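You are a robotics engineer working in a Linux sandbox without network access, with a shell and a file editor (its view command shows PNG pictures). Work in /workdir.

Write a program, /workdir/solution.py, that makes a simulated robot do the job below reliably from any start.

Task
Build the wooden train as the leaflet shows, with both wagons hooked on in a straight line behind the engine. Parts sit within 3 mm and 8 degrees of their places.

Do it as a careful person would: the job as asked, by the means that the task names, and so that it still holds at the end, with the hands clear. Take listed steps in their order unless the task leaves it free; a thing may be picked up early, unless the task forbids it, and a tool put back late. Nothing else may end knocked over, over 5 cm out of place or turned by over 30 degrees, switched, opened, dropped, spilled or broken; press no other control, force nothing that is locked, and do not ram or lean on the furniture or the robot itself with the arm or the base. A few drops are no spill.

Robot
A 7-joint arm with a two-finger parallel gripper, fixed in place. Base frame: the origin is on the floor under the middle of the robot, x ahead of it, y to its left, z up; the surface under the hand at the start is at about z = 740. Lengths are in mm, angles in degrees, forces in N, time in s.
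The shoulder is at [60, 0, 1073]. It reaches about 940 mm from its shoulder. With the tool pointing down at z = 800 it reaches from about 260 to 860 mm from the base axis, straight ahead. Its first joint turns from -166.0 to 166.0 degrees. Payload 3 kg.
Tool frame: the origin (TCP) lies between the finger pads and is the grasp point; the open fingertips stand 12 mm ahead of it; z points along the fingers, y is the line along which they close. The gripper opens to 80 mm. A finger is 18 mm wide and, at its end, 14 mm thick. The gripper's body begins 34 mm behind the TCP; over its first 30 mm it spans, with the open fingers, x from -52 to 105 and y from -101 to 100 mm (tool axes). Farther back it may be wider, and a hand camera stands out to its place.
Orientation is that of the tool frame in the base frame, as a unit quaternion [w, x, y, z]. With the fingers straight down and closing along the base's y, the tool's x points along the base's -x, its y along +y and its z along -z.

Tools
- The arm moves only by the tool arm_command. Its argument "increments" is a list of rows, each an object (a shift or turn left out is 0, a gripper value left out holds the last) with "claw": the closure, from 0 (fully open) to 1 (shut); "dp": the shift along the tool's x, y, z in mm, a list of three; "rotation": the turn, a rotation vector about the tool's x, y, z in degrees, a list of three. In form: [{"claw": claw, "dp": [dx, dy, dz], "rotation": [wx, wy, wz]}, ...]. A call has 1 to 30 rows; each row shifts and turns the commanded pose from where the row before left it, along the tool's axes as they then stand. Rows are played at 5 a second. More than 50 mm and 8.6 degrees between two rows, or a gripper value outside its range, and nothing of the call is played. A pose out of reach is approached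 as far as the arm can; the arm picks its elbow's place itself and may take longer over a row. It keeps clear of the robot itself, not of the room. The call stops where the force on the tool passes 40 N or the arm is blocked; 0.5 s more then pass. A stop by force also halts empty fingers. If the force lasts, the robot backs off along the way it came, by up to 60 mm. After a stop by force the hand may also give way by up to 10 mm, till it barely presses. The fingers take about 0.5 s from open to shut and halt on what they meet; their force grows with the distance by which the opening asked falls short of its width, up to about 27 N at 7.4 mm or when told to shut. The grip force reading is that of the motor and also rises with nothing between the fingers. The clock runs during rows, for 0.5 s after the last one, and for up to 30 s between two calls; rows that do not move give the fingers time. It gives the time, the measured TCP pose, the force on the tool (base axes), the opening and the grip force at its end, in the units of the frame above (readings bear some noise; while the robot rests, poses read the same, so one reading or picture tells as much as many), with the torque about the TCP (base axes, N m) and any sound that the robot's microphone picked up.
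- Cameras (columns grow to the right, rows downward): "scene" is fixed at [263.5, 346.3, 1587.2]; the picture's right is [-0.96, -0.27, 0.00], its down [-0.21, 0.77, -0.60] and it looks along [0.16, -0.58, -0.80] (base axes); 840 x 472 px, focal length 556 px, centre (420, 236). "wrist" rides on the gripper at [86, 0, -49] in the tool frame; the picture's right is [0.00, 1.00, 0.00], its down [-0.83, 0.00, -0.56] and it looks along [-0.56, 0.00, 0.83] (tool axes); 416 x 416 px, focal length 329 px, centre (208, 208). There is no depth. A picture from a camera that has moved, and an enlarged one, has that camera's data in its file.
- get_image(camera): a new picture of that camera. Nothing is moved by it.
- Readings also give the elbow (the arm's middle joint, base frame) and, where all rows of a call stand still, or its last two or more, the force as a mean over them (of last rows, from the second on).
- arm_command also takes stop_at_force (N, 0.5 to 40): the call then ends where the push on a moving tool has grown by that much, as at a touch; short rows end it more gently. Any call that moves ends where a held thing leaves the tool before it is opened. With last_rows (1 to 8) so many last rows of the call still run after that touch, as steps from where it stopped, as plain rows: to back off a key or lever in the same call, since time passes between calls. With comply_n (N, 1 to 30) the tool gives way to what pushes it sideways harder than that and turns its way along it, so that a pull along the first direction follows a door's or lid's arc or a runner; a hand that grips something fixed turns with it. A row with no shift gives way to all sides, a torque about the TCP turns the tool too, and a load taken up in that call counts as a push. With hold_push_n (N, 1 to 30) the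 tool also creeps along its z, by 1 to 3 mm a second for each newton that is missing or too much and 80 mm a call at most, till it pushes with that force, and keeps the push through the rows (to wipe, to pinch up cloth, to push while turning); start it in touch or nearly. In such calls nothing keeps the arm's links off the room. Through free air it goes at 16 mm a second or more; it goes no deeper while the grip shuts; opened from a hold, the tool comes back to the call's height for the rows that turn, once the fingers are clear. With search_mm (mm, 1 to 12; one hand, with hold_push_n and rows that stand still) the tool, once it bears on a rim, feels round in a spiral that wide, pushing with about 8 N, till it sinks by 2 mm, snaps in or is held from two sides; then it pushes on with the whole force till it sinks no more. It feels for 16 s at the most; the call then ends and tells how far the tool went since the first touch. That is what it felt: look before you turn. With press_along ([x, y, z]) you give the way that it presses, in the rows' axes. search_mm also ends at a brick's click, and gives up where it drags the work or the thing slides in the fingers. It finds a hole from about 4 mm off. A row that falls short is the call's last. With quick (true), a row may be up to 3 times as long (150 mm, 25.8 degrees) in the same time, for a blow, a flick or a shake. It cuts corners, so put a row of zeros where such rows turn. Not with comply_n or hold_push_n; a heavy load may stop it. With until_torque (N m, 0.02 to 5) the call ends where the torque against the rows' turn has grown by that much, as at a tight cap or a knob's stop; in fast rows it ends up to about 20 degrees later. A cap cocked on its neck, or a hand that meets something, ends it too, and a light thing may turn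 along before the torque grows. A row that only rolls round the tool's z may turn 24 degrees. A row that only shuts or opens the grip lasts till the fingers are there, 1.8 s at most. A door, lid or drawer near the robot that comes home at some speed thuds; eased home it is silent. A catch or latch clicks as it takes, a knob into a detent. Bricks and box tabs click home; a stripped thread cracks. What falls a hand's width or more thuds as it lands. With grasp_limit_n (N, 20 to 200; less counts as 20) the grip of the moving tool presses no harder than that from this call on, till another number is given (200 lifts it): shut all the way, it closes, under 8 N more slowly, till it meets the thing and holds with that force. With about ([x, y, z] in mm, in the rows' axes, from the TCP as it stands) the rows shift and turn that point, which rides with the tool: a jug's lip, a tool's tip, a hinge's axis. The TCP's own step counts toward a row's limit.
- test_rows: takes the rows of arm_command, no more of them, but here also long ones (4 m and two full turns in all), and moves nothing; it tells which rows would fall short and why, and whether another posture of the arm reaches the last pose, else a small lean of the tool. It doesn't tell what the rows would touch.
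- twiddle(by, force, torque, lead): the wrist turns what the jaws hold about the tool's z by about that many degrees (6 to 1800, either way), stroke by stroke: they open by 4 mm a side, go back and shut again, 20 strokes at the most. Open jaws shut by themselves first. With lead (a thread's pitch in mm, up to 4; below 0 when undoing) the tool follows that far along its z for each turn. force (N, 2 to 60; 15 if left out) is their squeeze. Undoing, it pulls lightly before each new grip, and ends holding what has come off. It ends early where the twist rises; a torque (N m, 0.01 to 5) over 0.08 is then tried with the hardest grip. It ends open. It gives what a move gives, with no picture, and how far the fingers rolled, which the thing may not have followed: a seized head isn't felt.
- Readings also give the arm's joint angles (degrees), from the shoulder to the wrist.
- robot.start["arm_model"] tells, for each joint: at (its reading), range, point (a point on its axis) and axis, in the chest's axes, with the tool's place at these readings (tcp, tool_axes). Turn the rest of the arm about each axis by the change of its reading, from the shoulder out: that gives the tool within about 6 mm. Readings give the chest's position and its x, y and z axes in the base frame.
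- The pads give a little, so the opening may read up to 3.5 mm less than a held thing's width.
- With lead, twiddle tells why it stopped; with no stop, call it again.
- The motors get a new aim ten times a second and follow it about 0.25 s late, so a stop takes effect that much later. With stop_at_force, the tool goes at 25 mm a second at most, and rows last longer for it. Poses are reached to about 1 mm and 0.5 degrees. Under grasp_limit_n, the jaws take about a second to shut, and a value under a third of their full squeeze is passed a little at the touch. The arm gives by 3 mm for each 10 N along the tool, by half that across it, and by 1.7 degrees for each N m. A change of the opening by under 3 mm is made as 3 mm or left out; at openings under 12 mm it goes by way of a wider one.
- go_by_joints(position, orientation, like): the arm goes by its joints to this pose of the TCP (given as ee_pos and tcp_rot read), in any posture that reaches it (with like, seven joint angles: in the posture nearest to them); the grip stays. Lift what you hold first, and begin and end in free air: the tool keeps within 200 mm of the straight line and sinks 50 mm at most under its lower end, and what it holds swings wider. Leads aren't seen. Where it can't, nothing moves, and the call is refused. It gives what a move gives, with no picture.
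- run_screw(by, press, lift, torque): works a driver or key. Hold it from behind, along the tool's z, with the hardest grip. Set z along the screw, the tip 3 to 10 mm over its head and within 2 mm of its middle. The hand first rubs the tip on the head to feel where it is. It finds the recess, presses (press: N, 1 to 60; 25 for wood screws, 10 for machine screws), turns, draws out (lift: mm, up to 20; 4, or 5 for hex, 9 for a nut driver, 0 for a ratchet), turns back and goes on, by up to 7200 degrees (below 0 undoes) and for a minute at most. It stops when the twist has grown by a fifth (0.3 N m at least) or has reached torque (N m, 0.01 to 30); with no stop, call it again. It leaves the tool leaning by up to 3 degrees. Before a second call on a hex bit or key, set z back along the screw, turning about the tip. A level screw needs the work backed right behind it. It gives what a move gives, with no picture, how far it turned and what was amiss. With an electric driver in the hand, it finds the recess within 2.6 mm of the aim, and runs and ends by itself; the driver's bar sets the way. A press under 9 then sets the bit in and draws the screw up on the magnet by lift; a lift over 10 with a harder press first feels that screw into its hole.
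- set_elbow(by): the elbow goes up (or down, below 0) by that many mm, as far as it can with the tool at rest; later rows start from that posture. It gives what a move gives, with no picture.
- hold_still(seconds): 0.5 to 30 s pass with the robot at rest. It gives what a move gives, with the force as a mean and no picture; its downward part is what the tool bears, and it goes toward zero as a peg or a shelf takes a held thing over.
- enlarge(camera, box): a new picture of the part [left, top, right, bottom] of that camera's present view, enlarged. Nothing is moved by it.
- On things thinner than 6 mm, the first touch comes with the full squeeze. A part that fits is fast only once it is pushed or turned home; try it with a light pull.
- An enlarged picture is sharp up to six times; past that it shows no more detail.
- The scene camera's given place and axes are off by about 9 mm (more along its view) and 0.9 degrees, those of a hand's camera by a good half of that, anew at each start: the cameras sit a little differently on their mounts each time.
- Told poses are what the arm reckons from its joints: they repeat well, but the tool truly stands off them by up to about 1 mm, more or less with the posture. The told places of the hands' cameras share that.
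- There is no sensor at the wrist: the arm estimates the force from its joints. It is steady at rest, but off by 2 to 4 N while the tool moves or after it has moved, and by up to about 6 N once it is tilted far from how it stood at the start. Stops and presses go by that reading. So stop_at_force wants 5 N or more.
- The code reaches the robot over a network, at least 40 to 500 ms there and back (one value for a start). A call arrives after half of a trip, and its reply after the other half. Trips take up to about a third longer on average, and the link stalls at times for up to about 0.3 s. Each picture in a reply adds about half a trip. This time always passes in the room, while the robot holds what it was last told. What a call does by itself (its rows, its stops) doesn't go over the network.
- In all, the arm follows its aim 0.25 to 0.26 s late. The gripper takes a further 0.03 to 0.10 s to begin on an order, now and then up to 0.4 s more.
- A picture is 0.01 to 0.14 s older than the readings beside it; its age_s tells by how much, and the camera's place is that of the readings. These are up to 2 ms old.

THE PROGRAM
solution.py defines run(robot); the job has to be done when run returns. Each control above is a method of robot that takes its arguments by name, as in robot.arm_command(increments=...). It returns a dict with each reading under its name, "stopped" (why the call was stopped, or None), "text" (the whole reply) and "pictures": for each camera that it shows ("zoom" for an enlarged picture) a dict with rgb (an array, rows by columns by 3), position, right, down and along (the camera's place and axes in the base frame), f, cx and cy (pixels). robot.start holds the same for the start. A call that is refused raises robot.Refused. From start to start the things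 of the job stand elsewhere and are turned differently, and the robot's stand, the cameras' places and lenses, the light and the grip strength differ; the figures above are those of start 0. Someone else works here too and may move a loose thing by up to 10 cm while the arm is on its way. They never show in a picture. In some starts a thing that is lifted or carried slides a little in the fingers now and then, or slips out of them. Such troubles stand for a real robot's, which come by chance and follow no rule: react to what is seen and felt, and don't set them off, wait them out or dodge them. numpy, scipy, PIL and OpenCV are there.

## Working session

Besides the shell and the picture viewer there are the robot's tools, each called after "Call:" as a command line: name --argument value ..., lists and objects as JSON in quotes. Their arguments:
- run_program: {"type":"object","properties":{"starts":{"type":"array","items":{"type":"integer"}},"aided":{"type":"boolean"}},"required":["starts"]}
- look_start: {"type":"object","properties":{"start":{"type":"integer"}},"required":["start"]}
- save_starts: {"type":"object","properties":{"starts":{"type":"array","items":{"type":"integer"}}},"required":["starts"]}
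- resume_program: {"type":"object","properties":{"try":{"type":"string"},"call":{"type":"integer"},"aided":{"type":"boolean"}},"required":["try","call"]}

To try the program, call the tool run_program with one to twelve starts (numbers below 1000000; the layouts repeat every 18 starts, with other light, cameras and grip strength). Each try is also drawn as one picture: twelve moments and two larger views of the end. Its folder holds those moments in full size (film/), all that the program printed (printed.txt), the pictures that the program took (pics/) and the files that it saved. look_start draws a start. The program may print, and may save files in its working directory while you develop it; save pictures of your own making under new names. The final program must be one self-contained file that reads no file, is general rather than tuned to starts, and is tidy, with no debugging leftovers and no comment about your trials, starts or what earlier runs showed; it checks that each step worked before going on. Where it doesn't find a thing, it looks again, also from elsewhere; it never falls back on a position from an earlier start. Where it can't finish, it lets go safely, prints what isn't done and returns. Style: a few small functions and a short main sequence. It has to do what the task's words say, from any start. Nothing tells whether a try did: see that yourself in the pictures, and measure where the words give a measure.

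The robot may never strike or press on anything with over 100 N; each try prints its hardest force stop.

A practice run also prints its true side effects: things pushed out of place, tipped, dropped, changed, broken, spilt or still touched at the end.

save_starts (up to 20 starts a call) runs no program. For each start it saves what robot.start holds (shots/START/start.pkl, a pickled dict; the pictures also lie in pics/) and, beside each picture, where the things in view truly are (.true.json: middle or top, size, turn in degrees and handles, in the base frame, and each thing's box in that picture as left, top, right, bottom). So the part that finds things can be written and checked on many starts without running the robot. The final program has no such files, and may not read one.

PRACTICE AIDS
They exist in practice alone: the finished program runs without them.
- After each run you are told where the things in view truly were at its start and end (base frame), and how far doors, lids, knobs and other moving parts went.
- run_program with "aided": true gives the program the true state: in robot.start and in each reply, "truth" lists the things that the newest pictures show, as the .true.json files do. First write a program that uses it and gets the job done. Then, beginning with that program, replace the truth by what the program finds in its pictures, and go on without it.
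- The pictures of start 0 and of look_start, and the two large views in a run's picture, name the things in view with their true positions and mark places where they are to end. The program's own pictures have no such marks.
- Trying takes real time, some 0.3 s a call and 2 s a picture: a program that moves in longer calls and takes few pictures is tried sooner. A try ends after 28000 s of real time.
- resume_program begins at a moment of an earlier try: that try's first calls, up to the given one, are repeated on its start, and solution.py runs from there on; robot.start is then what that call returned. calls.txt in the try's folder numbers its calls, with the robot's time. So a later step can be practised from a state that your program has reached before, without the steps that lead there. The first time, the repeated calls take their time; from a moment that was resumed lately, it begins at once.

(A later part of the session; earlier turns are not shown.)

```bash
cd /workdir; cat src/30_vision.py src/35_find.py src/40_arm.py
```

```text
# ---------------------------------------------------------------- pictures

COLOURS = ('table', 'red', 'orange', 'wood', 'yellow', 'green', 'teal', 'blue', 'white', 'black')
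UNKNOWN = 255


def ramp(x, zero, one):
    return np.clip((x - zero) / (one - zero), 0, 1)


def tones(rgb):
    """Two logarithmic colour differences and the brightness of each pixel."""
    logs = np.log(cv2.GaussianBlur(np.asarray(rgb, np.float32), (0, 0), 1.0) + 8)
    r, g, b = cv2.split(logs)
    return cv2.merge([r - (g + b) / 2, 0.866 * (g - b), logs.max(2)])


def commonest_tint(pictures):
    """The colour that fills most of these pictures: that of the table."""
    tints = np.vstack([tones(p['rgb'])[::4, ::4, :2].reshape(-1, 2) for p in pictures])
    counts, xs, ys = np.histogram2d(*tints.T, bins=150, range=[(-1.5, 1.5)] * 2)
    i, j = np.unravel_index(cv2.GaussianBlur(counts, (0, 0), 2).argmax(), counts.shape)
    return np.array([xs[i], ys[j]]) + 0.01


def table_tone(tone, tint):
    """The table's tone all over a picture, carried on smoothly behind the things on it."""
    small = tone[4::8, 4::8]
    smooth = norm(small - cv2.blur(tone, (9, 9))[4::8, 4::8], axis=2) < 0.04

    def likeness(reference, *widths):
        return smooth * np.exp(-np.sum(((small - reference) / widths) ** 2, 2) / 2) + 1e-12

    mean = np.r_[tint, 0]
    for widths in ((0.03, 0.03, 99), (0.03, 0.03, 0.5), (0.03, 0.03, 0.3)):
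        mean = np.average(small.reshape(-1, 3), 0, likeness(mean, *widths).ravel())
    field, gate = mean, likeness(mean, 0.04, 0.04, 0.3) > 0.1
    for _ in range(2):
        weight = gate * likeness(field, 0.04, 0.04, 0.25)
        mixed = cv2.GaussianBlur(np.dstack([small * weight[..., None], weight]), (0, 0), 5)
        field = (mixed[..., :3] + 0.05 * mean) / (mixed[..., 3:] + 0.05)
    return cv2.resize(field.astype(np.float32), tone.shape[1::-1])


def colour_maps(rgb, tint):
    """For each of COLOURS, how well each pixel matches it (0 to 1)."""
    tone = tones(rgb)
    x, y, level = cv2.split(tone - table_tone(tone, tint))
    strength, hue = cv2.cartToPolar(x, y, angleInDegrees=True)
    bluish = -0.7 * (x + y)

    def band(low, high, least, soft=8):
        off = np.abs(wrap(hue - (low + high) / 2)) - (high - low) / 2
        return ramp(off, soft, 0) * ramp(strength, 0.6 * least, least)

    pale = ramp(strength, 0.55, 0.4)
    white = np.maximum(ramp(bluish, 0.04, 0.09) * ramp(level, -0.6, -0.35), ramp(level, 0.15, 0.3))
    dark = np.maximum(ramp(level, -0.6, -0.9), ramp(bluish, 0.03, 0.08) * ramp(level, -0.2, -0.45))
    maps = {'table': ramp(strength, 0.12, 0.06) * ramp(np.abs(level + 0.3), 0.7, 0.5),
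            'red': band(-20, 10, 0.45), 'orange': band(16, 34, 0.45), 'wood': band(20, 50, 0.17),
            'yellow': band(42, 70, 0.35, 6), 'green': band(135, 176, 0.25),
            'teal': band(182, 203, 0.4), 'blue': band(203, 235, 0.6),
            'white': white * pale * ramp(bluish, -0.08, -0.02), 'black': dark * pale}
    return np.stack([maps[colour] for colour in COLOURS]).astype(np.float32)


class View:
    """A picture with its camera; `cover` lists (shape, pose) of the hand's things in view."""

    def __init__(self, picture, correction=np.eye(4), cover=(), tint=None):
        axes = np.c_[picture['right'], picture['down'], picture['along']]
        self.told = pose(picture['position'], Rotation.from_matrix(axes).as_rotvec(degrees=True))
        self.pose = self.told @ correction
        self.f = picture['f']
        self.centre = np.array([picture['cx'], picture['cy']]) - 0.5
        self.image = cv2.GaussianBlur(np.asarray(picture['rgb'], np.float32), (0, 0), 0.7)
        self.size = np.array(self.image.shape[1::-1])
        self.cover = list(cover)
        self.colours = None if tint is None else colour_maps(picture['rgb'], tint)

    @property
    def eye(self):
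        return self.pose[:3, 3]

    def project(self, points):
        local = (points - self.eye) @ self.pose[:3, :3]
        return self.centre + self.f * local[..., :2] / np.maximum(local[..., 2:], 1e-3)

    def inside(self, pixels, margin=3):
        return np.all((pixels >= margin) & (pixels <= self.size - 1 - margin), axis=-1)

    def ground(self, pixels, z=TABLE):
        """Where the rays of these pixels meet the level plane at height z."""
        flat = (np.asarray(pixels, float) - self.centre) / self.f
        rays = np.concatenate([flat, np.ones_like(flat[..., :1])], -1) @ self.pose[:3, :3].T
        return self.eye + rays * (z - self.eye[2]) / np.minimum(rays[..., 2:], -1e-3)

    def scale(self, point):
        """Pixels to the millimetre at a point."""
        return self.f / max((point - self.eye) @ self.pose[:3, 2], 1.0)

    def outline(self, corners):
        """The polygon that a convex solid covers in the picture."""
        depth = (corners - self.eye) @ self.pose[:3, 2] - 20
        if depth.min() < 0:
            ahead, behind = np.meshgrid(np.flatnonzero(depth > 0), np.flatnonzero(depth <= 0))
            a, b = corners[ahead.ravel()], corners[behind.ravel()]
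            share = (depth[ahead] / (depth[ahead] - depth[behind])).reshape(-1, 1)
            corners = np.vstack([corners[depth > 0], a + (b - a) * share])
        if len(corners) < 3:
            return None
        return cv2.convexHull(self.project(corners).astype(np.float32))[:, 0]

    def paint(self, bodies, size=None, origin=(0, 0), zoom=1.0):
        """A picture of colour numbers (0 where nothing is) of (shape, pose) bodies."""
        canvas = np.zeros(tuple(self.size[::-1] if size is None else size), np.uint8)
        for shape, T in bodies:
            patches = [(COLOURS.index(c), v) for c, v in zip(shape.colours, shape.corners)]
            patches += [(UNKNOWN, rim) for rim, facing in shape.rims
                        if facing * T[:3, 2] @ (self.eye - apply(T, rim[0])) > 0]
            for number, corners in patches:
                polygon = self.outline(apply(T, corners))
                if polygon is not None:
                    polygon = ((polygon - origin + 0.5) * zoom - 0.5) * 8
                    cv2.fillConvexPoly(canvas, polygon.round().astype(np.int32), number, shift=3)
        return canvas

    def steps(self, pixels, normals, reach):
        """Offset and strength of the best colour step along each normal, within reach."""
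        s = np.arange(-np.ceil(reach) - 1, np.ceil(reach) + 1.1, 0.5)
        line = pixels[:, None] + normals[:, None] * s[:, None]
        aside = normals[:, None, ::-1] * (1, -1)
        profile = sum(cv2.remap(self.image, (line + k * aside).astype(np.float32), None,
                                cv2.INTER_LINEAR, borderMode=cv2.BORDER_REPLICATE)
                      for k in (-1, 0, 1)) / 3
        change = profile[:, 2:] - profile[:, :-2]
        grey = change.mean(2)
        step = np.sqrt(grey ** 2 + 3 * np.sum((change - grey[..., None]) ** 2, 2))
        step /= profile[:, 1:-1].mean(2) + 50
        before, at, after, s = step[:, :-2], step[:, 1:-1], step[:, 2:], s[2:-2]
        merit = (at >= before) * (at >= after) * np.minimum(at, 0.2) * np.exp(-(s / reach) ** 2)
        best = np.arange(len(pixels)), merit.argmax(1)
        bend = np.minimum(before[best] - 2 * at[best] + after[best], -1e-6)
        offset = s[best[1]] + 0.25 * np.clip((before[best] - after[best]) / bend, -1, 1)
        return offset, ramp(at[best], 0.02, 0.07) * (merit[best] > 0)


# ---------------------------------------------------------------- fitting models to edges

def visible_edges(shape, T, view, blockers):
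    """Numbers of the shape's edge points that show in the view, and their share of all."""
    eye = apply(inv(T), view.eye)
    sight = unit(eye - shape.edge)
    left, right = np.sum(sight * shape.left, 1), np.sum(sight * shape.right, 1)
    chosen = np.flatnonzero((left * right < 0) | (shape.sharp & (left > 0.1) & (right > 0.1)))
    chosen = chosen[~shape.hides(shape.edge[chosen], eye)]
    count = max(len(chosen), 1)
    chosen = chosen[view.inside(view.project(apply(T, shape.edge[chosen])))]
    for margin, bodies in ((-1.0, view.cover), (0.3, blockers)):
        for other, where in bodies:
            local = inv(where)
            points, eye = apply(local @ T, shape.edge[chosen]), apply(local, view.eye)
            aside = norm(np.cross(unit(points - eye), other.centre - eye), axis=1)
            if np.any(aside < other.radius):
                chosen = chosen[~other.hides(points, eye, margin)]
    return chosen, len(chosen) / count


def match_edges(shape, T, view, chosen, reach):
    """For edge points: their places, offsets to the picture's edges (px), weights, and how
    the offsets change per mm of the points' movement."""
    points = apply(T, shape.edge[chosen])
    pixels = view.project(points)
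    along = unit(view.project(points + 0.1 * shape.tangent[chosen] @ T[:3, :3].T) - pixels)
    normals = along[:, ::-1] * (-1, 1)
    offset, strength = view.steps(pixels, normals, reach)
    slope = np.stack([np.sum((view.project(points + 0.01 * axis) - pixels) * normals, 1) * 100
                      for axis in np.eye(3)], 1)
    return points, offset, strength, slope


def motion_rows(points, slope, frame):
    """How the offsets change with a shift and turn about the axes of a frame."""
    local = slope @ frame[:3, :3]
    return np.c_[local, np.radians(np.cross(apply(inv(frame), points), local))]


def fit(shape, T, views, blockers, spread, axes=np.eye(4), reaches=(4, 2.5, 1.5, 1, 0.7)):
    """Move a pose to where the shape's edges meet those of the pictures.

    spread is how far it may be off along and about the given axes. Returns the pose, the share
    of its visible edges that were found in the last view, and the share of edges that is visible.
    """
    frame = axes.copy()
    frame[:3, 3] = apply(T, shape.centre)
    prior, change, start = np.diag(1 / np.square(spread)), np.zeros(6), inv(frame) @ T
    seen_at, support, share = None, 0.0, 0.0
    for reach in reaches:
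        if seen_at is None or norm(change - seen_at) > 1.5:
            seen_at = change.copy()
            sights = [(view, *visible_edges(shape, T, view, blockers)) for view in views]
            sights = [sight for sight in sights if len(sight[1]) >= 12]
            if not sights:
                return T, 0.0, 0.0
            share = max(sight[2] for sight in sights)
        normal, right = prior.copy(), -prior @ change
        moved = frame @ pose(change[:3], change[3:])
        for view, chosen, _ in sights:
            pixels = max(2.0, reach * view.scale(frame[:3, 3]))
            points, offset, strength, slope = match_edges(shape, T, view, chosen, pixels)
            rows = motion_rows(points, slope, moved)
            weight = strength / (1 + (2.5 * offset / pixels) ** 2) ** 2
            normal += rows.T @ (rows * weight[:, None])
            right += rows.T @ (weight * offset)
            support = np.mean((strength > 0.3) & (np.abs(offset) < 0.6 * pixels))
        change = change + np.linalg.solve(normal, right)
        T = frame @ pose(change[:3], change[3:]) @ start
    return T, support, share


# ---------------------------------------------------------------- finding things by colour

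def open_pixels(view, blockers):
    """Where neither the hand nor one of the blockers is in the picture."""
    hidden = cv2.dilate(view.paint(view.cover), np.ones((7, 7))) | view.paint(blockers)
    return cv2.dilate(hidden, np.ones((3, 3))) == 0


def window(view, shape, T, spare):
    """Corner and size of a square of the picture round a thing, with `spare` mm to each side."""
    middle = apply(T, shape.centre)
    half = int(min(1.2 * (shape.radius + spare) * view.scale(middle), view.size.max())) + 4
    return view.project(middle).round().astype(int) - half, 2 * half


def crop(image, corner, size):
    """A square of an image, zero where it lies outside."""
    return cv2.warpAffine(image.astype(np.float32), np.float32(np.c_[np.eye(2), -corner]), (size, size))


def overlap(colour, shape, T, view, free):
    """How well a thing's outline and colours match the picture, and how much of it shows."""
    corner, size = window(view, shape, T, 5)
    if np.any(corner > view.size) or np.any(corner + size < 0):
        return 0.0, 0.0
    painted, free = view.paint([(shape, T)], (size, size), corner), crop(free, corner, size) > 0
    own = crop(view.colours[COLOURS.index(colour)], corner, size)
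    depth = cv2.distanceTransform(np.uint8(painted == 0), cv2.DIST_L2, 3)
    halo = (depth > 2) & (depth < 3 + 0.3 * np.count_nonzero(painted) ** 0.5) & free
    hits, area = 0.0, 0
    for number in np.setdiff1d(painted, (0, UNKNOWN)):
        patch = (painted == number) & free
        hits += crop(view.colours[number], corner, size)[patch].sum()
        area += patch.sum()
    shows = np.count_nonzero(painted[free]) / max(np.count_nonzero(painted), 1)
    return hits / max(area + own[halo].sum(), 1), shows


def guesses(thing, rest, view, free):
    """Rough poses of a thing on the blobs of its colour; `rest` is the way it lies."""
    own = view.colours[COLOURS.index(thing.kind.colour)] * free
    solid = cv2.morphologyEx(np.uint8(own > 0.5), cv2.MORPH_OPEN, np.ones((4, 4)))
    _, _, stats, middles = cv2.connectedComponentsWithStats(solid)
    centre, number = apply(rest, thing.shape.centre), COLOURS.index(thing.kind.colour)
    turn = thing.kind.turn if rest[2, 2] > 0.9 else 360
    for area, middle in zip(stats[1:, cv2.CC_STAT_AREA], middles[1:]):
        foot = view.ground(middle, TABLE + centre[2]) - (0, 0, centre[2])
        poses = [pose(foot, (0, 0, yaw)) @ shift(*-centre[:2]) @ rest
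                 for yaw in range(0, max(turn, 1), 4 if thing.shape.radius > 50 else 10)]
        corner, size = window(view, thing.shape, poses[0], 0)
        expected = np.sum(view.paint([(thing.shape, poses[0])], (size, size), corner) == number)
        if not 0.2 * expected < area < 4 * expected or polar(foot)[1] > 1100:
            continue
        slack, zoom, found = size // 4, min(1, 120 / size), []
        numbers = [COLOURS.index(colour) for colour in set(thing.shape.colours)]
        maps = [crop((2 * view.colours[n] - 1) * free, corner - slack, size + 2 * slack) for n in numbers]
        patch = cv2.resize(np.dstack(maps), None, fx=zoom, fy=zoom, interpolation=cv2.INTER_AREA)
        for T in poses:
            painted = view.paint([(thing.shape, T)], (round(size * zoom),) * 2, corner, zoom)
            template = np.float32(painted[..., None] == numbers)
            _, merit, _, at = cv2.minMaxLoc(cv2.matchTemplate(patch, template, cv2.TM_CCORR))
            there = view.ground(middle + np.array(at) / zoom - slack, TABLE + centre[2]) - foot
            found.append((merit / zoom ** 2, shift(*there[:2]) @ T))
        best = int(np.argmax([merit for merit, _ in found]))
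        for i in (best, best - len(found) // 2) if turn == 360 else (best,):
            if found[i][0] > 0.25 * expected:
                yield found[i][1]


def likeness(colour, shape, T, views, frees, blockers):
    """How well edges and colours agree with a pose (0 to 1), and how many views' worth show it."""
    total, shown = 0.0, 1e-6
    for view, free in zip(views, frees):
        if overlap(colour, shape, T, view, free)[1] > 0.3:
            near, support, _ = fit(shape, T, [view], blockers, flat(2, 1), reaches=(4, 2.5, 1.2))
            match, shows = overlap(colour, shape, near, view, free)
            total, shown = total + shows ** 2 * (match + support) / 2, shown + shows ** 2
    return total / shown, shown


def flat(slide, turn):
    """The spread of a thing that rests on the table."""
    return slide, slide, 0.01, 0.01, 0.01, turn


def find(thing, views, blockers, rests=(np.eye(4),)):
    """Poses at which a thing shows in the views, with their likeness, the best first."""
    frees, found = [open_pixels(view, blockers) for view in views], []
    for rest, (view, free) in product(rests, zip(views, frees)):
        for T in guesses(thing, rest, view, free):
            if any(score > 0.75 and norm(twist(inv(T) @ other)) < 20 for score, other in found):
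                continue
            T, support, _ = fit(thing.shape, T, [view], blockers, flat(5, 6), reaches=(7, 5, 4, 3, 2))
            if support > 0.5 and overlap(thing.kind.colour, thing.shape, T, view, free)[0] > 0.4:
                score, shown = likeness(thing.kind.colour, thing.shape, T, views, frees, blockers)
                found.append((score * min(1, 0.5 + shown), T))
    return sorted(found, key=lambda entry: -entry[0])


def find_leaflet(shape, views):
    """The pose at which the sheet's foot and sides best part white from other colours."""
    inner = [(15, y) for y in np.linspace(-190, 190, 11)]
    outer = [(-15, y) for _, y in inner]
    for side, up in product((-1, 1), (30, 70, 110, 150, 190)):
        inner, outer = inner + [(up, side * 197)], outer + [(up, side * 225)]
    probes = apply(spin(y=-60), np.c_[inner + outer, np.zeros(2 * len(inner))]).clip(min=(-99, -999, 0))
    whites = [np.where(open_pixels(view, []), cv2.blur(view.colours[COLOURS.index('white')], (9, 9)), np.nan)
              for view in views]
    middle = np.median([polar(view.eye)[0] for view in views])
    grid = np.array(list(product(np.arange(-50, 51, 2.5) + middle, range(450, 950, 20), range(-60, 61, 5))))
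    for _ in range(2):
        places = SHOULDER[0] + grid[:, 1] * np.exp(1j * np.radians(grid[:, 0]))
        turned = places[:, None] + np.exp(1j * np.radians(grid[:, :1] + grid[:, 2:])) * (probes[:, :2] @ (1, 1j))
        points = np.dstack([turned.real, turned.imag, np.broadcast_to(TABLE + probes[:, 2], turned.shape)])
        merit = 0
        for view, white in zip(views, whites):
            pixels = view.project(points).astype(np.float32)
            seen = cv2.remap(white.astype(np.float32), pixels, None, cv2.INTER_NEAREST, borderValue=np.nan)
            merit += np.nansum(seen[:, :len(inner)] - seen[:, len(inner):] - 0.3, 1)
        best = merit.argmax()
        T = pose((places[best].real, places[best].imag, TABLE), (0, 0, grid[best, 0] + grid[best, 2]))
        grid = grid[best] + np.array(list(product(np.linspace(-1, 1, 9), repeat=3))) * (2.5, 20, 5)
    return fit(shape, T, views, [], flat(10, 3), reaches=(12, 8, 5, 4))[:2]


# ---------------------------------------------------------------- the camera's place on the hand

def reconcile(shape, poses, views):
    """The correction of the told camera pose under which a thing's poses in several views agree.

    Returns the common pose, the correction, and the greatest disagreement left, in pixels.
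    """
    marks = shape.skin[::50]
    seen = [view.project(apply(T, marks)) for T, view in zip(poses, views)]

    def unpack(x):
        return levelled(poses[0]) @ pose((*x[:2], 0), (0, 0, x[2])), pose(x[3:6], x[6:])

    def misses(x):
        T, correction = unpack(x)
        for view in views:
            view.pose = view.told @ correction
        return np.ravel([view.project(apply(T, marks)) - at for view, at in zip(views, seen)])

    result = least_squares(lambda x: np.r_[misses(x), x[3:] * (1, 1, 1, 5, 5, 5)], np.zeros(9),
                           loss='soft_l1')
    return (*unpack(result.x), np.sqrt(np.mean(misses(result.x).reshape(len(views), -1) ** 2, 1)).max())


def calibrate(shape, T, correction, views, blockers):
    """Fit a thing's pose on the table and the camera's correction to the edges in all views."""
    for reach in (5, 4, 3, 2, 1.5, 1, 0.7, 0.7):
        normal, right = np.diag(1 / np.square(flat(5, 5) + (5, 5, 5, 1, 1, 1))), np.zeros(12)
        for view in views:
            chosen, _ = visible_edges(shape, T, view, blockers)
            pixels = max(2.0, reach * view.scale(T[:3, 3]))
            points, offset, strength, slope = match_edges(shape, T, view, chosen, pixels)
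            rows = np.c_[motion_rows(points, slope, T), -motion_rows(points, slope, view.pose)]
            weight = strength / (1 + (2.5 * offset / pixels) ** 2) ** 2
            normal += rows.T @ (rows * weight[:, None])
            right += rows.T @ (weight * offset)
        change = np.linalg.solve(normal, right)
        T, correction = T @ pose(change[:3], change[3:6]), correction @ pose(change[6:9], change[9:])
        for view in views:
            view.pose = view.told @ correction
    return T, correction


# ---------------------------------------------------------------- the arm

FLANGE, LINK = 207.0, 88.0  # from the TCP back to the last joint, and from there to the wrist


def polar(point):
    """Azimuth and distance of a point about the arm's first joint."""
    x, y = point[:2] - SHOULDER[:2]
    return np.degrees(np.arctan2(y, x)), np.hypot(x, y)


def hand_pose(azimuth, radius, z, roll=0.0, lean_out=0.0, lean_aside=0.0):
    """A tool pose in polar terms. At roll 0 the camera is on the side of the base."""
    return (shift(*SHOULDER[:2]) @ spin(z=azimuth) @ pose((radius, 0, z), (lean_aside, -lean_out, 0))
            @ spin(z=roll) @ spin(y=180))


def hand_terms(T):
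    """The inverse of hand_pose."""
    azimuth, radius = polar(T[:3, 3])
    local = spin(z=-azimuth) @ T @ spin(y=180)
    axis = np.cross((0, 0, 1), local[:3, 2])
    lean = unit(axis) * np.degrees(np.arctan2(norm(axis), local[2, 2]))
    roll = wrap(heading(spin(*-lean) @ local) - 45) + 45
    return np.array([azimuth, radius, T[2, 3], roll, -lean[1], lean[0]])


def posture(T):
    """Joint angles with the elbow on top, and the distance from shoulder to wrist."""
    x, y, z = T[:3, :3].T
    flange = T[:3, 3] - FLANGE * z - SHOULDER
    forearm, upper, lower = unit(flange), 326.6, 392.8
    for _ in range(5):
        link = -unit(forearm - (forearm @ z) * z)
        wrist = flange + LINK * link
        span = norm(wrist)
        rise = np.arcsin(wrist[2] / span)
        beta, gamma = (np.arccos(np.clip((a * a + span ** 2 - b * b) / (2 * a * span), -1, 1))
                       for a, b in ((upper, lower), (lower, upper)))
        pitch = rise - gamma - np.radians(12.1)
        forearm = np.r_[np.cos(pitch) * unit(wrist[:2]), np.sin(pitch)]
    joints = np.degrees([np.arctan2(wrist[1], wrist[0]), -rise - beta, 0, beta + gamma, 0,
                         np.arccos(forearm @ z), -np.arctan2(link @ y, link @ x)])
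    joints += (0, 75.4, 0, 26.7, 0, 0, 0)
    joints[6] = wrap(joints[6] + 45) - 45
    return joints, span


def strain(T):
    """0 for an easy pose, rising toward the arm's limits, infinite beyond them."""
    joints, span = posture(T)
    if span > 712 or joints[3] > 169 or joints[5] < 8 or not -195 < joints[6] < 105:
        return np.inf
    return max(0, span - 685) + max(0, joints[3] - 160) + max(0, abs(joints[6] + 45) - 120) / 5


def paced(route, length, angle, speed):
    """Poses of route(0..1), one a row, with a soft start and end; speed is in mm a row."""
    rows = max(length / speed, angle / min(7.5, speed / 3), 1)
    ramp_rows = int(min(2, rows / 2))
    steps = np.r_[np.arange(1, ramp_rows + 1), np.full(int(np.ceil(rows)) - ramp_rows, ramp_rows + 1),
                  np.arange(ramp_rows, 0, -1)]
    return [route(s) for s in np.cumsum(steps) / steps.sum()]


def line(a, b, speed=40):
    step = twist(inv(a) @ b)
    return paced(lambda s: a @ pose(s * step[:3], s * step[3:]), norm(step[:3]), norm(step[3:]), speed)


def arc(a, b, speed=40):
    """Like line, but round the base, so that the wrist's roll stays within its range."""
    start, step = hand_terms(a), hand_terms(b) - hand_terms(a)
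    length = norm([np.radians(step[0]) * max(start[1], start[1] + step[1]), step[1], step[2]])
    angle = norm([abs(step[0] + step[3]) + 0.3 * abs(step[0]), *step[4:]])
    return paced(lambda s: hand_pose(*(start + s * step)), length, 1.1 * angle, speed)


class Arm:
    """The robot's controls, in terms of tool poses; `aim` is the commanded pose."""

    def __init__(self, robot):
        self.robot, self.opening, self.adrift = robot, 80.0, False
        self.read(robot.start)
        self.aim = self.tool

    def read(self, reply):
        w, x, y, z = reply['tcp_rot']
        self.tool = pose(reply['ee_pos'], Rotation.from_quat([x, y, z, w]).as_rotvec(degrees=True))
        self.reply, self.width = reply, reply['grip_width']
        return reply.get('stopped')

    def follow(self, poses, rest=0, **options):
        """Play the poses; returns why the arm stopped early, if it did."""
        pairs = list(zip([self.aim] + poses, poses))
        steps = [twist(inv(a) @ b) for a, b in pairs]
        rows = [{'dp': s[:3].tolist(), 'rotation': s[3:].tolist()} for s in steps] + [{}] * rest
        self.aim = poses[-1]
        for chunk in np.array_split(rows, -(-len(rows) // 30)):
            stopped = self.read(self.robot.arm_command(increments=list(chunk), **options))
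            if stopped:
                way = [T for a, b in pairs for T in line(a, b, 0.3)]
                self.aim, self.adrift = min(way, key=lambda T: sum(differ(T, self.tool))), True
                return stopped
        return None

    def move(self, T, speed=40, rest=0, **options):
        return self.follow(line(self.aim, T, speed), rest, **options)

    def jump(self, T):
        """Go to a pose in free air by the joints, ending with the elbow on top."""
        x, y, z, w = Rotation.from_matrix(T[:3, :3]).as_quat().tolist()
        stopped = self.read(self.robot.go_by_joints(
            position=T[:3, 3].tolist(), orientation=[w, x, y, z], like=posture(T)[0].tolist()))
        self.aim, self.adrift = self.tool if stopped else T, bool(stopped)
        return stopped

    def jaws(self, opening):
        self.opening = float(np.clip(opening, 0, 80))
        self.read(self.robot.arm_command(increments=[{'claw': 1 - self.opening / 80}]))

    def picture(self):
        return self.robot.get_image(camera='wrist')['pictures']['wrist']
```

```bash
cd /workdir; cat src/50_plan.py src/60_eyes.py
```

```text
# ---------------------------------------------------------------- room and reach

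Move = namedtuple('Move', 'cost thing grasp start goal')
NO_MOVE = Move(np.inf, None, None, None, None)


class Thing:
    """A part or vehicle; `load` lists (part, seat) of what it bears, `grasp` how it is held."""

    def __init__(self, name, kind, T=None):
        self.name, self.kind, self.shape, self.pose = name, kind, kind.shape, T
        self.load, self.grasp, self.loose = [], None, bool(kind.grips) and name != 'engine'

    @property
    def body(self):
        return self.shape, self.pose

    def bear(self, load):
        self.load = load
        self.shape = self.kind.shape.joined([(part.shape, seat) for part, seat in load])


def cloud(bodies):
    return np.vstack([apply(T, shape.skin) for shape, T in bodies]).astype(np.float32)


def gaps(points, T, boxes, enough=25.0):
    """For boxes given in the frame T, the distance (up to `enough`) to the nearest point."""
    found = np.full(len(boxes), float(enough))
    for i, (low, high) in enumerate(boxes):
        middle, half = apply(T, (low + high) / 2), (high - low) / 2
        extent = np.abs(T[:3, :3]) @ (half + enough)
        near = points[points[:, 2] > middle[2] - extent[2]]
        near = near[np.abs(near[:, 0] - middle[0]) < extent[0]]
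        near = near[np.abs(near[:, 1] - middle[1]) < extent[1]]
        found[i] = (np.abs((near - middle) @ T[:3, :3]) - half).max(1).min(initial=enough)
    return found


def lowest(T, boxes):
    """The height of the boxes' lowest corner."""
    return min(apply(T, boxes.mean(1))[:, 2] - np.ptp(boxes, axis=1) @ np.abs(T[2, :3]) / 2)


def bounds(shape, T=np.eye(4)):
    """The box round a shape at the pose T."""
    corners = apply(T, np.vstack(shape.corners))
    return np.array([[corners.min(0), corners.max(0)]])


def raised(T, height):
    return shift(z=height) @ T


def around(points, T, reach=330):
    return points[norm(points[:, :2] - T[:2, 3], axis=1) < reach]


class Grasp:
    """A way to hold a thing: the tool's pose in the thing's frame, and the jaws' widths."""

    def __init__(self, tool, width, cost):
        self.tool, self.width, self.cost = tool, width, cost
        self.opening = min(width + 13, 80)
        self.boxes = hand_boxes(self.opening)

    def bother(self, T, points):
        """The cost of using the grasp on the thing at T, among these obstacles."""
        tool = T @ self.tool
        cost = max(strain(tool), strain(raised(tool, 60)))
        if np.isfinite(cost):
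            room = gaps(points, tool, self.boxes, 12)
            free = room.min() > 2 and lowest(tool, self.boxes) > TABLE + 0.5
            cost += np.sum(100 / room - 100 / 12) if free else np.inf
        return cost


@lru_cache(maxsize=None)
def grasps(kind, shape):
    """Ways to hold an upright thing, the best first."""
    found = []
    for (point, azimuths, width, cost), tilt in product(kind.grips, TILTS):
        for azimuth in azimuths[:1] if kind.turn == 0 else azimuths:
            grasp = Grasp(pose(point, (0, 0, azimuth)) @ spin(y=180 + tilt), width, cost + abs(tilt))
            lack = max(0, 2 - lowest(grasp.tool, grasp.boxes))
            grasp.tool = raised(grasp.tool, lack)
            if lack < 4 and gaps(shape.skin, grasp.tool, grasp.boxes, 2).min() > 1.5:
                found.append(grasp)
    return sorted(found, key=lambda grasp: grasp.cost)


def alike(kind, T):
    """The poses in which a thing looks as it does at T."""
    return [T @ spin(z=turn) for turn in range(0, 360, kind.turn or 15)]


def best_move(thing, goal, points):
    """The cheapest way to move a thing to a goal among obstacles; with no goal, to pick it up."""
    if thing.grasp:
        goals = alike(thing.kind, thing.pose if goal is None else goal)
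        costs = [0 if goal is None else thing.grasp.bother(T, points) for T in goals]
        return Move(min(costs), thing, thing.grasp, thing.pose, goals[np.argmin(costs)])
    starts = alike(thing.kind, thing.pose) if thing.kind.turn == 0 else [thing.pose]
    here, best = around(points, thing.pose), NO_MOVE
    goals, there = (starts, None) if goal is None else (alike(thing.kind, goal), around(points, goal))
    for grasp in grasps(thing.kind, thing.shape):
        if grasp.cost >= best.cost:
            break
        costs = np.array([[grasp.cost + grasp.bother(T, here)] for T in starts])
        if goal is not None and costs.min() < best.cost:
            first, last = ([hand_terms(T @ grasp.tool)[3] for T in Ts] for Ts in (starts, goals))
            costs = costs + [grasp.bother(T, there) for T in goals]
            costs += np.abs(np.subtract.outer(first, last)) / 60
        i, j = np.unravel_index(costs.argmin(), costs.shape)
        if costs[i, j] < best.cost:
            best = Move(costs[i, j], thing, grasp, starts[i], goals[j])
    return best


def route(start, end, points, boxes):
    """Poses from one place to another: up, round the base at the least clear height, and down."""
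    a, b = hand_terms(start), hand_terms(end)
    ways = sorted(product((2000, 560, 430), range(0, 331, 30)), key=lambda w: w[1] + 6e4 / w[0])
    for room, (radius, rise) in product((15, 6), ways):
        z = max(a[2], b[2]) + rise
        corners = [hand_pose(t[0], min(t[1], limit), z, *t[3:])
                   for t, limit in ((a, 2000), (a, radius), (b, radius), (b, 2000))]
        level = [T for p, q in zip(corners, corners[1:]) if not np.allclose(p, q) for T in arc(p, q)]
        if z < 1150 and all(np.isfinite(strain(T)) and gaps(points, T, boxes, room).min() >= room
                            for T in level):
            return ((line(start, corners[0]) if z > a[2] + 1 else []) + level
                    + (line(corners[-1], end) if z > b[2] + 1 else [])) or [end]
    raise Trouble('no clear way for the hand')


class Layout:
    """Where everything is, and what to move next."""

    def __init__(self):
        self.kinds, self.things, self.area, self.placed = catalogue(), [], None, {}
        self.missing = [Thing(name, kind) for name, kind in self.kinds.items()
                        for _ in range(max(1, [step[0] for step in STEPS].count(name)))]
        self.fixtures = [(Shape([('white', lathe([(105, 0), (105, 450)]))]), shift(60, 0, TABLE))]

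    @property
    def todo(self):
        return [step for step in range(len(STEPS)) if step not in self.placed]

    def attach(self, step, thing, carrier, seat):
        """Note that a step is done."""
        self.placed[step], thing.loose, thing.pose = thing, False, carrier.pose @ seat
        if thing.kind.turn < 360:
            carrier.bear(carrier.load + [(thing, seat)])
            self.things.remove(thing)

    def detach(self, thing, carrier):
        """Note that a part is not in its seat after all."""
        self.placed = {step: part for step, part in self.placed.items() if part is not thing}
        carrier.bear([entry for entry in carrier.load if entry[0] is not thing])
        thing.loose = True
        self.missing.append(thing)

    def named(self, name):
        return [thing for thing in self.things if thing.name == name]

    def lose(self, thing):
        self.things.remove(thing)
        self.missing.append(thing)

    def found(self, thing, T):
        thing.pose = T
        self.missing.remove(thing)
        self.things.append(thing)

    def bodies(self, *but):
        return self.fixtures + [t.body for t in self.things if t not in but and not t.grasp]

    def seat(self, step):
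        """Where the part of a step belongs, as the train stands now."""
        _, carrier, place, _ = STEPS[step]
        if self.named(carrier)[0].loose:
            return self.seat([s[0] for s in STEPS].index(carrier)) @ shift(*place)
        return self.named(carrier)[0].pose @ shift(*place)

    def coming(self, until):
        """The bodies that the train gains before a step."""
        return [(self.kinds[STEPS[step][0]].shape, self.seat(step)) for step in self.todo if step < until]

    def next_move(self):
        """The move that does the next step, or one that makes room for it; and which it is."""
        step, loose = self.todo[0], [thing for thing in self.things if thing.loose]
        goal, now, new = self.seat(step), self.bodies(*loose), self.coming(step + 1)
        parts = sorted(self.named(STEPS[step][0]),
                       key=lambda t: (not t.grasp, norm(t.pose[:2, 3] - goal[:2, 3])))
        for thing in loose:
            if thing is parts[0] or norm(thing.pose[:2, 3] - goal[:2, 3]) > 250:
                continue
            before, after = (best_move(thing, None, cloud(b)).cost for b in (now, now + new))
            covered = gaps(cloud([thing.body]), goal, bounds(new[0][0]))[0] < 12
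            if covered or after > max(40, before + 20):
                return self.parking(thing), False
        move = best_move(parts[0], goal, cloud(self.bodies(parts[0])))
        if move.cost > 50:
            other = self.hindrance(parts[0], goal, move.cost - 30)
            if other or np.isinf(move.cost):
                return self.parking(other or parts[0]), False
        return move, True

    def hindrance(self, thing, goal, limit):
        """A loose thing without which a move would cost less than the limit."""
        others = [t for t in self.things if t.loose and t is not thing]
        move = best_move(thing, goal, cloud(self.bodies(thing, *others)))
        if move.cost >= limit:
            return None
        bother = [sum(move.grasp.bother(T, cloud([other.body])) for T in (move.start, move.goal))
                  for other in others]
        return others[np.argmax(bother)] if others else None

    def spots(self, thing):
        """Free places on the table, away from the train and within easy reach, the best first."""
        low, high = self.area.min_bound, self.area.max_bound
        grid = np.array(list(product(*(np.arange(a, b, 15) for a, b in zip(low, high)))))
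        inside = (grid @ self.area.equations[:, :2].T + self.area.equations[:, 2]).max(1)
        size = norm(thing.shape.skin[:, :2], axis=1).max()
        others, train = (cKDTree(cloud(b)[::3, :2]).query(grid)[0] - size
                         for b in (self.bodies(thing), self.coming(len(STEPS))))
        radius, way = norm(grid - SHOULDER[:2], axis=1), norm(grid - thing.pose[:2, 3], axis=1)
        cost = (np.maximum(0, 60 - others) + np.maximum(0, 90 - train) / 2 + way / 20
                + np.maximum(0, np.abs(radius - 500) - 140) / 2)
        cost[(inside > -size) | (others < 15) | (train < 25)] = np.inf
        while np.isfinite(cost.min()):
            best = grid[cost.argmin()]
            cost[norm(grid - best, axis=1) < 40] = np.inf
            yield best

    def parking(self, thing, depth=0):
        """A move to a free place from which the thing can later go to its seat."""
        points = cloud(self.bodies(thing))
        if best_move(thing, None, points).cost > 90 and depth < 3:
            other = self.hindrance(thing, None, best_move(thing, None, points).cost - 40)
            if other:
                return self.parking(other, depth + 1)
        step = max(i for i, s in enumerate(STEPS) if s[0] == thing.name)
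        later = cloud(self.bodies(*[t for t in self.things if t.loose]) + self.coming(step))
        best, least = NO_MOVE, np.inf
        for rank, spot in zip(range(8), self.spots(thing)):
            for turn in (0, 90, 45, -45) if thing.kind.turn else (0,):
                goal = pose((*spot, TABLE), (0, 0, heading(self.seat(step)) + turn))
                move = best_move(thing, goal, points)
                if move.cost + 8 * rank < least:
                    onward = best_move(Thing(thing.name, thing.kind, goal), self.seat(step), later)
                    if move.cost + 8 * rank + onward.cost < least:
                        best, least = move, move.cost + 8 * rank + onward.cost
        if best is NO_MOVE:
            raise Trouble(f'no way to move the {thing.name}')
        return best


# ---------------------------------------------------------------- keeping track of things

class Hand:
    """The arm with its camera and what it holds, moving among the things of a layout."""

    def __init__(self, robot):
        self.arm, self.layout = Arm(robot), Layout()
        self.sample = robot.start['pictures']['wrist']
        self.mount = inv(self.arm.tool) @ View(self.sample).told
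        self.correction, self.tint, self.held, self.anchor = np.eye(4), None, None, None
        overview = View(robot.start['pictures']['scene'])
        self.middle = polar(overview.ground(overview.centre))[0]

    @property
    def hold(self):
        """The held thing's pose in the tool frame."""
        return inv(self.held.grasp.tool)

    def view(self, picture, width):
        view = View(picture, self.correction, tint=self.tint)
        view.tool = view.told @ inv(self.mount)
        view.cover = [(fingers(round(width)), view.tool)]
        if self.held:
            self.measure_hold(view)
            view.cover.append(self.held.body)
        return view

    def look(self):
        return self.view(self.arm.picture(), self.arm.width)

    def take(self, thing, grasp):
        """Shut the fingers on a thing."""
        self.arm.jaws(0)
        if abs(self.arm.width - grasp.width) > 6:
            self.arm.jaws(grasp.opening)
            raise Trouble(f'the fingers missed the {thing.name}')
        self.held, self.anchor = thing, inv(self.arm.tool) @ thing.pose
        self.anchor[1, 3] = inv(grasp.tool)[1, 3]
        thing.grasp = Grasp(inv(self.anchor), grasp.width, 0)

    def measure_hold(self, view):
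        """Measure how the held thing sits in the fingers: as it was taken, unless it has slid."""
        held, blockers = self.held, self.layout.bodies()
        if self.arm.width < held.grasp.width - 6:
            raise Trouble(f'the {held.name} has left the fingers')
        held.pose = view.tool @ self.hold
        shown, bare = (visible_edges(*held.body, view, bodies)[1] for bodies in (blockers, []))
        if shown < 0.6 * bare:
            return
        axes = spin(z=heading(spin(z=-90) @ view.tool @ spin(z=90)))

        def attempt(x, z, turn, spread):
            start = shift(*axes[:3, :3] @ (x, 0, z)) @ view.tool @ spin(y=turn) @ self.anchor
            T, support, _ = fit(held.shape, start, [view], blockers, spread, axes,
                                (4, 3, 2, 1.5, 1, 0.7, 0.7))
            return support - 0.002 * (abs(x) + abs(z) + abs(turn)), T

        support, T = attempt(0, 0, 0, (0.1, 1, 0.5, 0.3, 0.3, 1))
        if support < 0.7 or max(differ(view.tool @ self.anchor, T)) > 2:
            slid, there = max((attempt(*start, (0.3, 1, 3, 0.5, 4, 1)) for start in
                               product((0, 6, -6), (0, -6, -12), (0, 10, -10))), key=lambda a: a[0])
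            if slid > support + 0.08 or max(differ(view.tool @ self.anchor, T)) > 2:
                support, T, self.anchor = slid, there, inv(view.tool) @ there
        if support < 0.5:
            raise Trouble(f'the {held.name} is not in the fingers as it was')
        held.pose, held.grasp = T, Grasp(inv(T) @ view.tool, held.grasp.width, 0)

    def let_go(self):
        self.arm.jaws(self.held.grasp.opening)
        self.held.grasp = self.held = None

    def boxes(self):
        """The hand and what it holds."""
        boxes = hand_boxes(max(self.arm.width, self.arm.opening))
        return np.vstack([boxes, bounds(self.held.shape, self.hold)]) if self.held else boxes

    def fits(self, T, room):
        clear = gaps(cloud(self.layout.bodies()), T, self.boxes(), room).min() >= room
        return clear and np.isfinite(strain(T))

    def check(self, stopped):
        if stopped:
            raise Trouble(f'the arm stopped: {stopped}')

    def travel(self, T):
        way = route(self.arm.aim, T, cloud(self.layout.bodies()), self.boxes())
        self.check(self.arm.follow(way, rest=1))
        if self.arm.adrift or abs(self.arm.reply['joint angles'][2]) > 25:
            self.check(self.arm.jump(T))

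    def close_in(self, T):
        """Go to a pose near by: straight if that is free, else across first and then down."""
        start, level = self.arm.aim, raised(T, self.arm.aim[2, 3] - T[2, 3])
        direct = line(start, T, 25)
        free = level[2, 3] < T[2, 3] + 30 or all(self.fits(step, 5) for step in direct[:-2])
        self.check(self.arm.follow(direct if free else line(start, level) + line(level, T, 25), rest=1))

    def rise(self, height):
        """Go straight up till the hand and what it holds are that high above the table."""
        lack = TABLE + height - lowest(self.arm.aim, self.boxes())
        while lack > 5 and np.isinf(strain(raised(self.arm.aim, lack))):
            lack -= 5
        if lack > 5:
            self.check(self.arm.move(raised(self.arm.aim, lack), 20))

    def viewpoint(self, point, distance, roll, lean):
        """The tool pose from which the camera looks at a point, leaning about the fingers' line."""
        T = hand_pose(*polar(point), point[2], roll) @ spin(y=lean)
        return T @ shift(*-apply(self.mount, (0, 0, distance)))

    def sight(self, thing, T):
        """The share of a thing's edges that the camera would see with the tool at T."""
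        view = View(self.sample)
        view.pose, view.cover = T @ self.mount @ self.correction, [(fingers(round(self.arm.width)), T)]
        view.cover += [(self.held.shape, T @ self.hold)] if self.held else []
        return visible_edges(*thing.body, view, self.layout.bodies(thing))[1]

    def vantage(self, thing, T):
        """A free tool pose not far over T from which a thing shows well."""
        forward, toward = (unit(v * (1, 1, 0)) for v in (-T[:3, 0], thing.pose[:3, 3] - T[:3, 3]))
        offsets = [35 * forward, 0 * forward, 70 * forward] + [d * toward for d in (60, 110, 160)]
        stands = [raised(shift(*offset) @ T, rise) for rise in (65, 110) for offset in offsets]
        merits = [min(self.sight(thing, stand), 0.6) - differ(stand, T)[0] / 1500 - 0.002 * i
                  if self.fits(stand, 15) else -9 for i, stand in enumerate(stands)]
        return stands[np.argmax(merits)]

    def look_at(self, point, count, stands):
        """Views of a point from the first few of the stands (roll, lean, distance) that are free."""
        views = []
        for roll, lean, distance in stands:
            T = self.viewpoint(point, distance, roll, lean)
            if len(views) < count and lowest(T, self.boxes()) > TABLE + 100 and self.fits(T, 25):
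                self.travel(T)
                views.append(self.look())
        return views

    def locate(self, thing, views):
        """Measure where a thing on the table stands, near to where it was."""
        blockers, best = self.layout.bodies(thing), (0.0, None)
        free = open_pixels(views[-1], blockers)
        for turn in (0, 180) if thing.loose and thing.kind.turn == 360 else (0,):
            T, support, _ = fit(thing.shape, levelled(thing.pose @ spin(z=turn)), views, blockers,
                                (3, 3, 0.5, 0.1, 0.1, 3), reaches=(5, 4, 2.5, 1.5, 1, 0.7))
            match = overlap(thing.kind.colour, thing.shape, T, views[-1], free)[0]
            if support > 0.5 and match > 0.45 and support + match > best[0]:
                best = support + match, T
        if best[1] is None:
            raise Trouble(f'the {thing.name} is not where it was')
        thing.pose = best[1]

    def check_load(self, carrier, view):
        """See that the parts on a vehicle sit in their seats, as far as the view shows them."""
        for part, seat in carrier.load:
            others = [(p.shape, carrier.pose @ s) for p, s in carrier.load if p is not part]
            others += self.layout.bodies(carrier) + [(carrier.kind.shape, carrier.pose)]
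            T, support, share = fit(part.shape, carrier.pose @ seat, [view], others,
                                    (0.3, 0.3, 1, 0.5, 0.5, 1), reaches=(3, 2, 1.2, 1))
            if share > 0.4 and (support < 0.45 or differ(T, carrier.pose @ seat)[0] > 3):
                self.layout.detach(part, carrier)
                raise Trouble(f'the {part.name} is not in its seat')

    def sweep(self, span):
        """Pictures of the table from high up, in two arcs round the base."""
        side, pictures = (1 if polar(self.arm.aim[:3, 3])[0] < self.middle else -1), []
        for radius, lean, step, way in ((400, -30, 25, side), (620, -14, 15, -side)):
            for azimuth in np.linspace(-span, span, 1 + round(2 * span / step)):
                T = hand_pose(self.middle + way * azimuth, radius, 1060, 0, lean)
                if self.arm.aim[2, 3] < 1000:
                    self.travel(T)
                else:
                    self.check(self.arm.jump(T))
                pictures.append((self.arm.picture(), self.arm.width))
        if self.tint is None:
            self.tint = commonest_tint([picture for picture, _ in pictures])
        return [self.view(*entry) for entry in pictures]

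    def calibrate(self, engine, survey):
        """Look at the engine from all sides to learn where the camera truly sits on the hand."""
        views = self.look_at(apply(engine.pose, (0, 0, 40)), 5, (
            (-80, 0, 200), (-20, 25, 260), (40, 0, 160), (100, -15, 220), (170, 15, 200),
            (0, -10, 170), (70, 25, 200), (-60, 20, 170)))
        poses = []
        for view in views:
            rough = guesses(engine, np.eye(4), view, open_pixels(view, self.layout.fixtures))
            T = min(rough, key=lambda T: sum(differ(T, engine.pose)))
            poses.append(fit(engine.shape, T, [view], [], (5, 5, 3, 1, 1, 4), reaches=(7, 5, 4, 3, 2))[0])
        T, correction, _ = reconcile(engine.shape, poses, views)
        engine.pose, self.correction = calibrate(engine.shape, T, correction, views, self.layout.fixtures)
        for view in survey:
            view.pose = view.told @ self.correction
        return views

    def search(self, things, views):
        """Look in the views for things that are missing."""
        for thing in list(things):
            found = find(thing, views, self.layout.bodies())
            if found and found[0][0] > 0.55:
                self.layout.found(thing, found[0][1])

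    def survey(self):
        """Find the leaflet and every part."""
        layout, views = self.layout, self.sweep(45)
        stand, _ = find_leaflet(leaflet(), views)
        layout.fixtures.append((leaflet(), stand))
        self.search(layout.missing[:1], views)
        views += self.calibrate(layout.things[0], views)
        layout.fixtures[-1] = leaflet(), find_leaflet(leaflet(), views)[0]
        self.search(layout.missing, views)
        corners = apply(stand, [(0, -210, 0), (0, 210, 0)])
        layout.area = ConvexHull(np.vstack([cloud([t.body for t in layout.things]), corners])[:, :2])

    def review(self, point):
        """Look round a point, and then farther afield, till every part is accounted for."""
        layout, views = self.layout, []
        for span in (0, 45, 70):
            views += self.sweep(span) if span else self.look_at(point, 3, (
                (0, 15, 340), (70, 20, 340), (-70, 20, 340), (0, 0, 340), (140, 30, 340)))
            for thing in [t for t in layout.things if t is not self.held]:
                blockers = layout.bodies(thing)
                frees = [open_pixels(view, blockers) for view in views]
                score, shown = likeness(thing.kind.colour, *thing.body, views, frees, blockers)
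                if shown > 0.5 and score < 0.55:
                    layout.lose(thing)
            self.search(layout.missing, views)
            if not any(thing.kind.grips for thing in layout.missing):
                return
        raise Trouble(f'cannot find: {", ".join(thing.name for thing in layout.missing)}')
```

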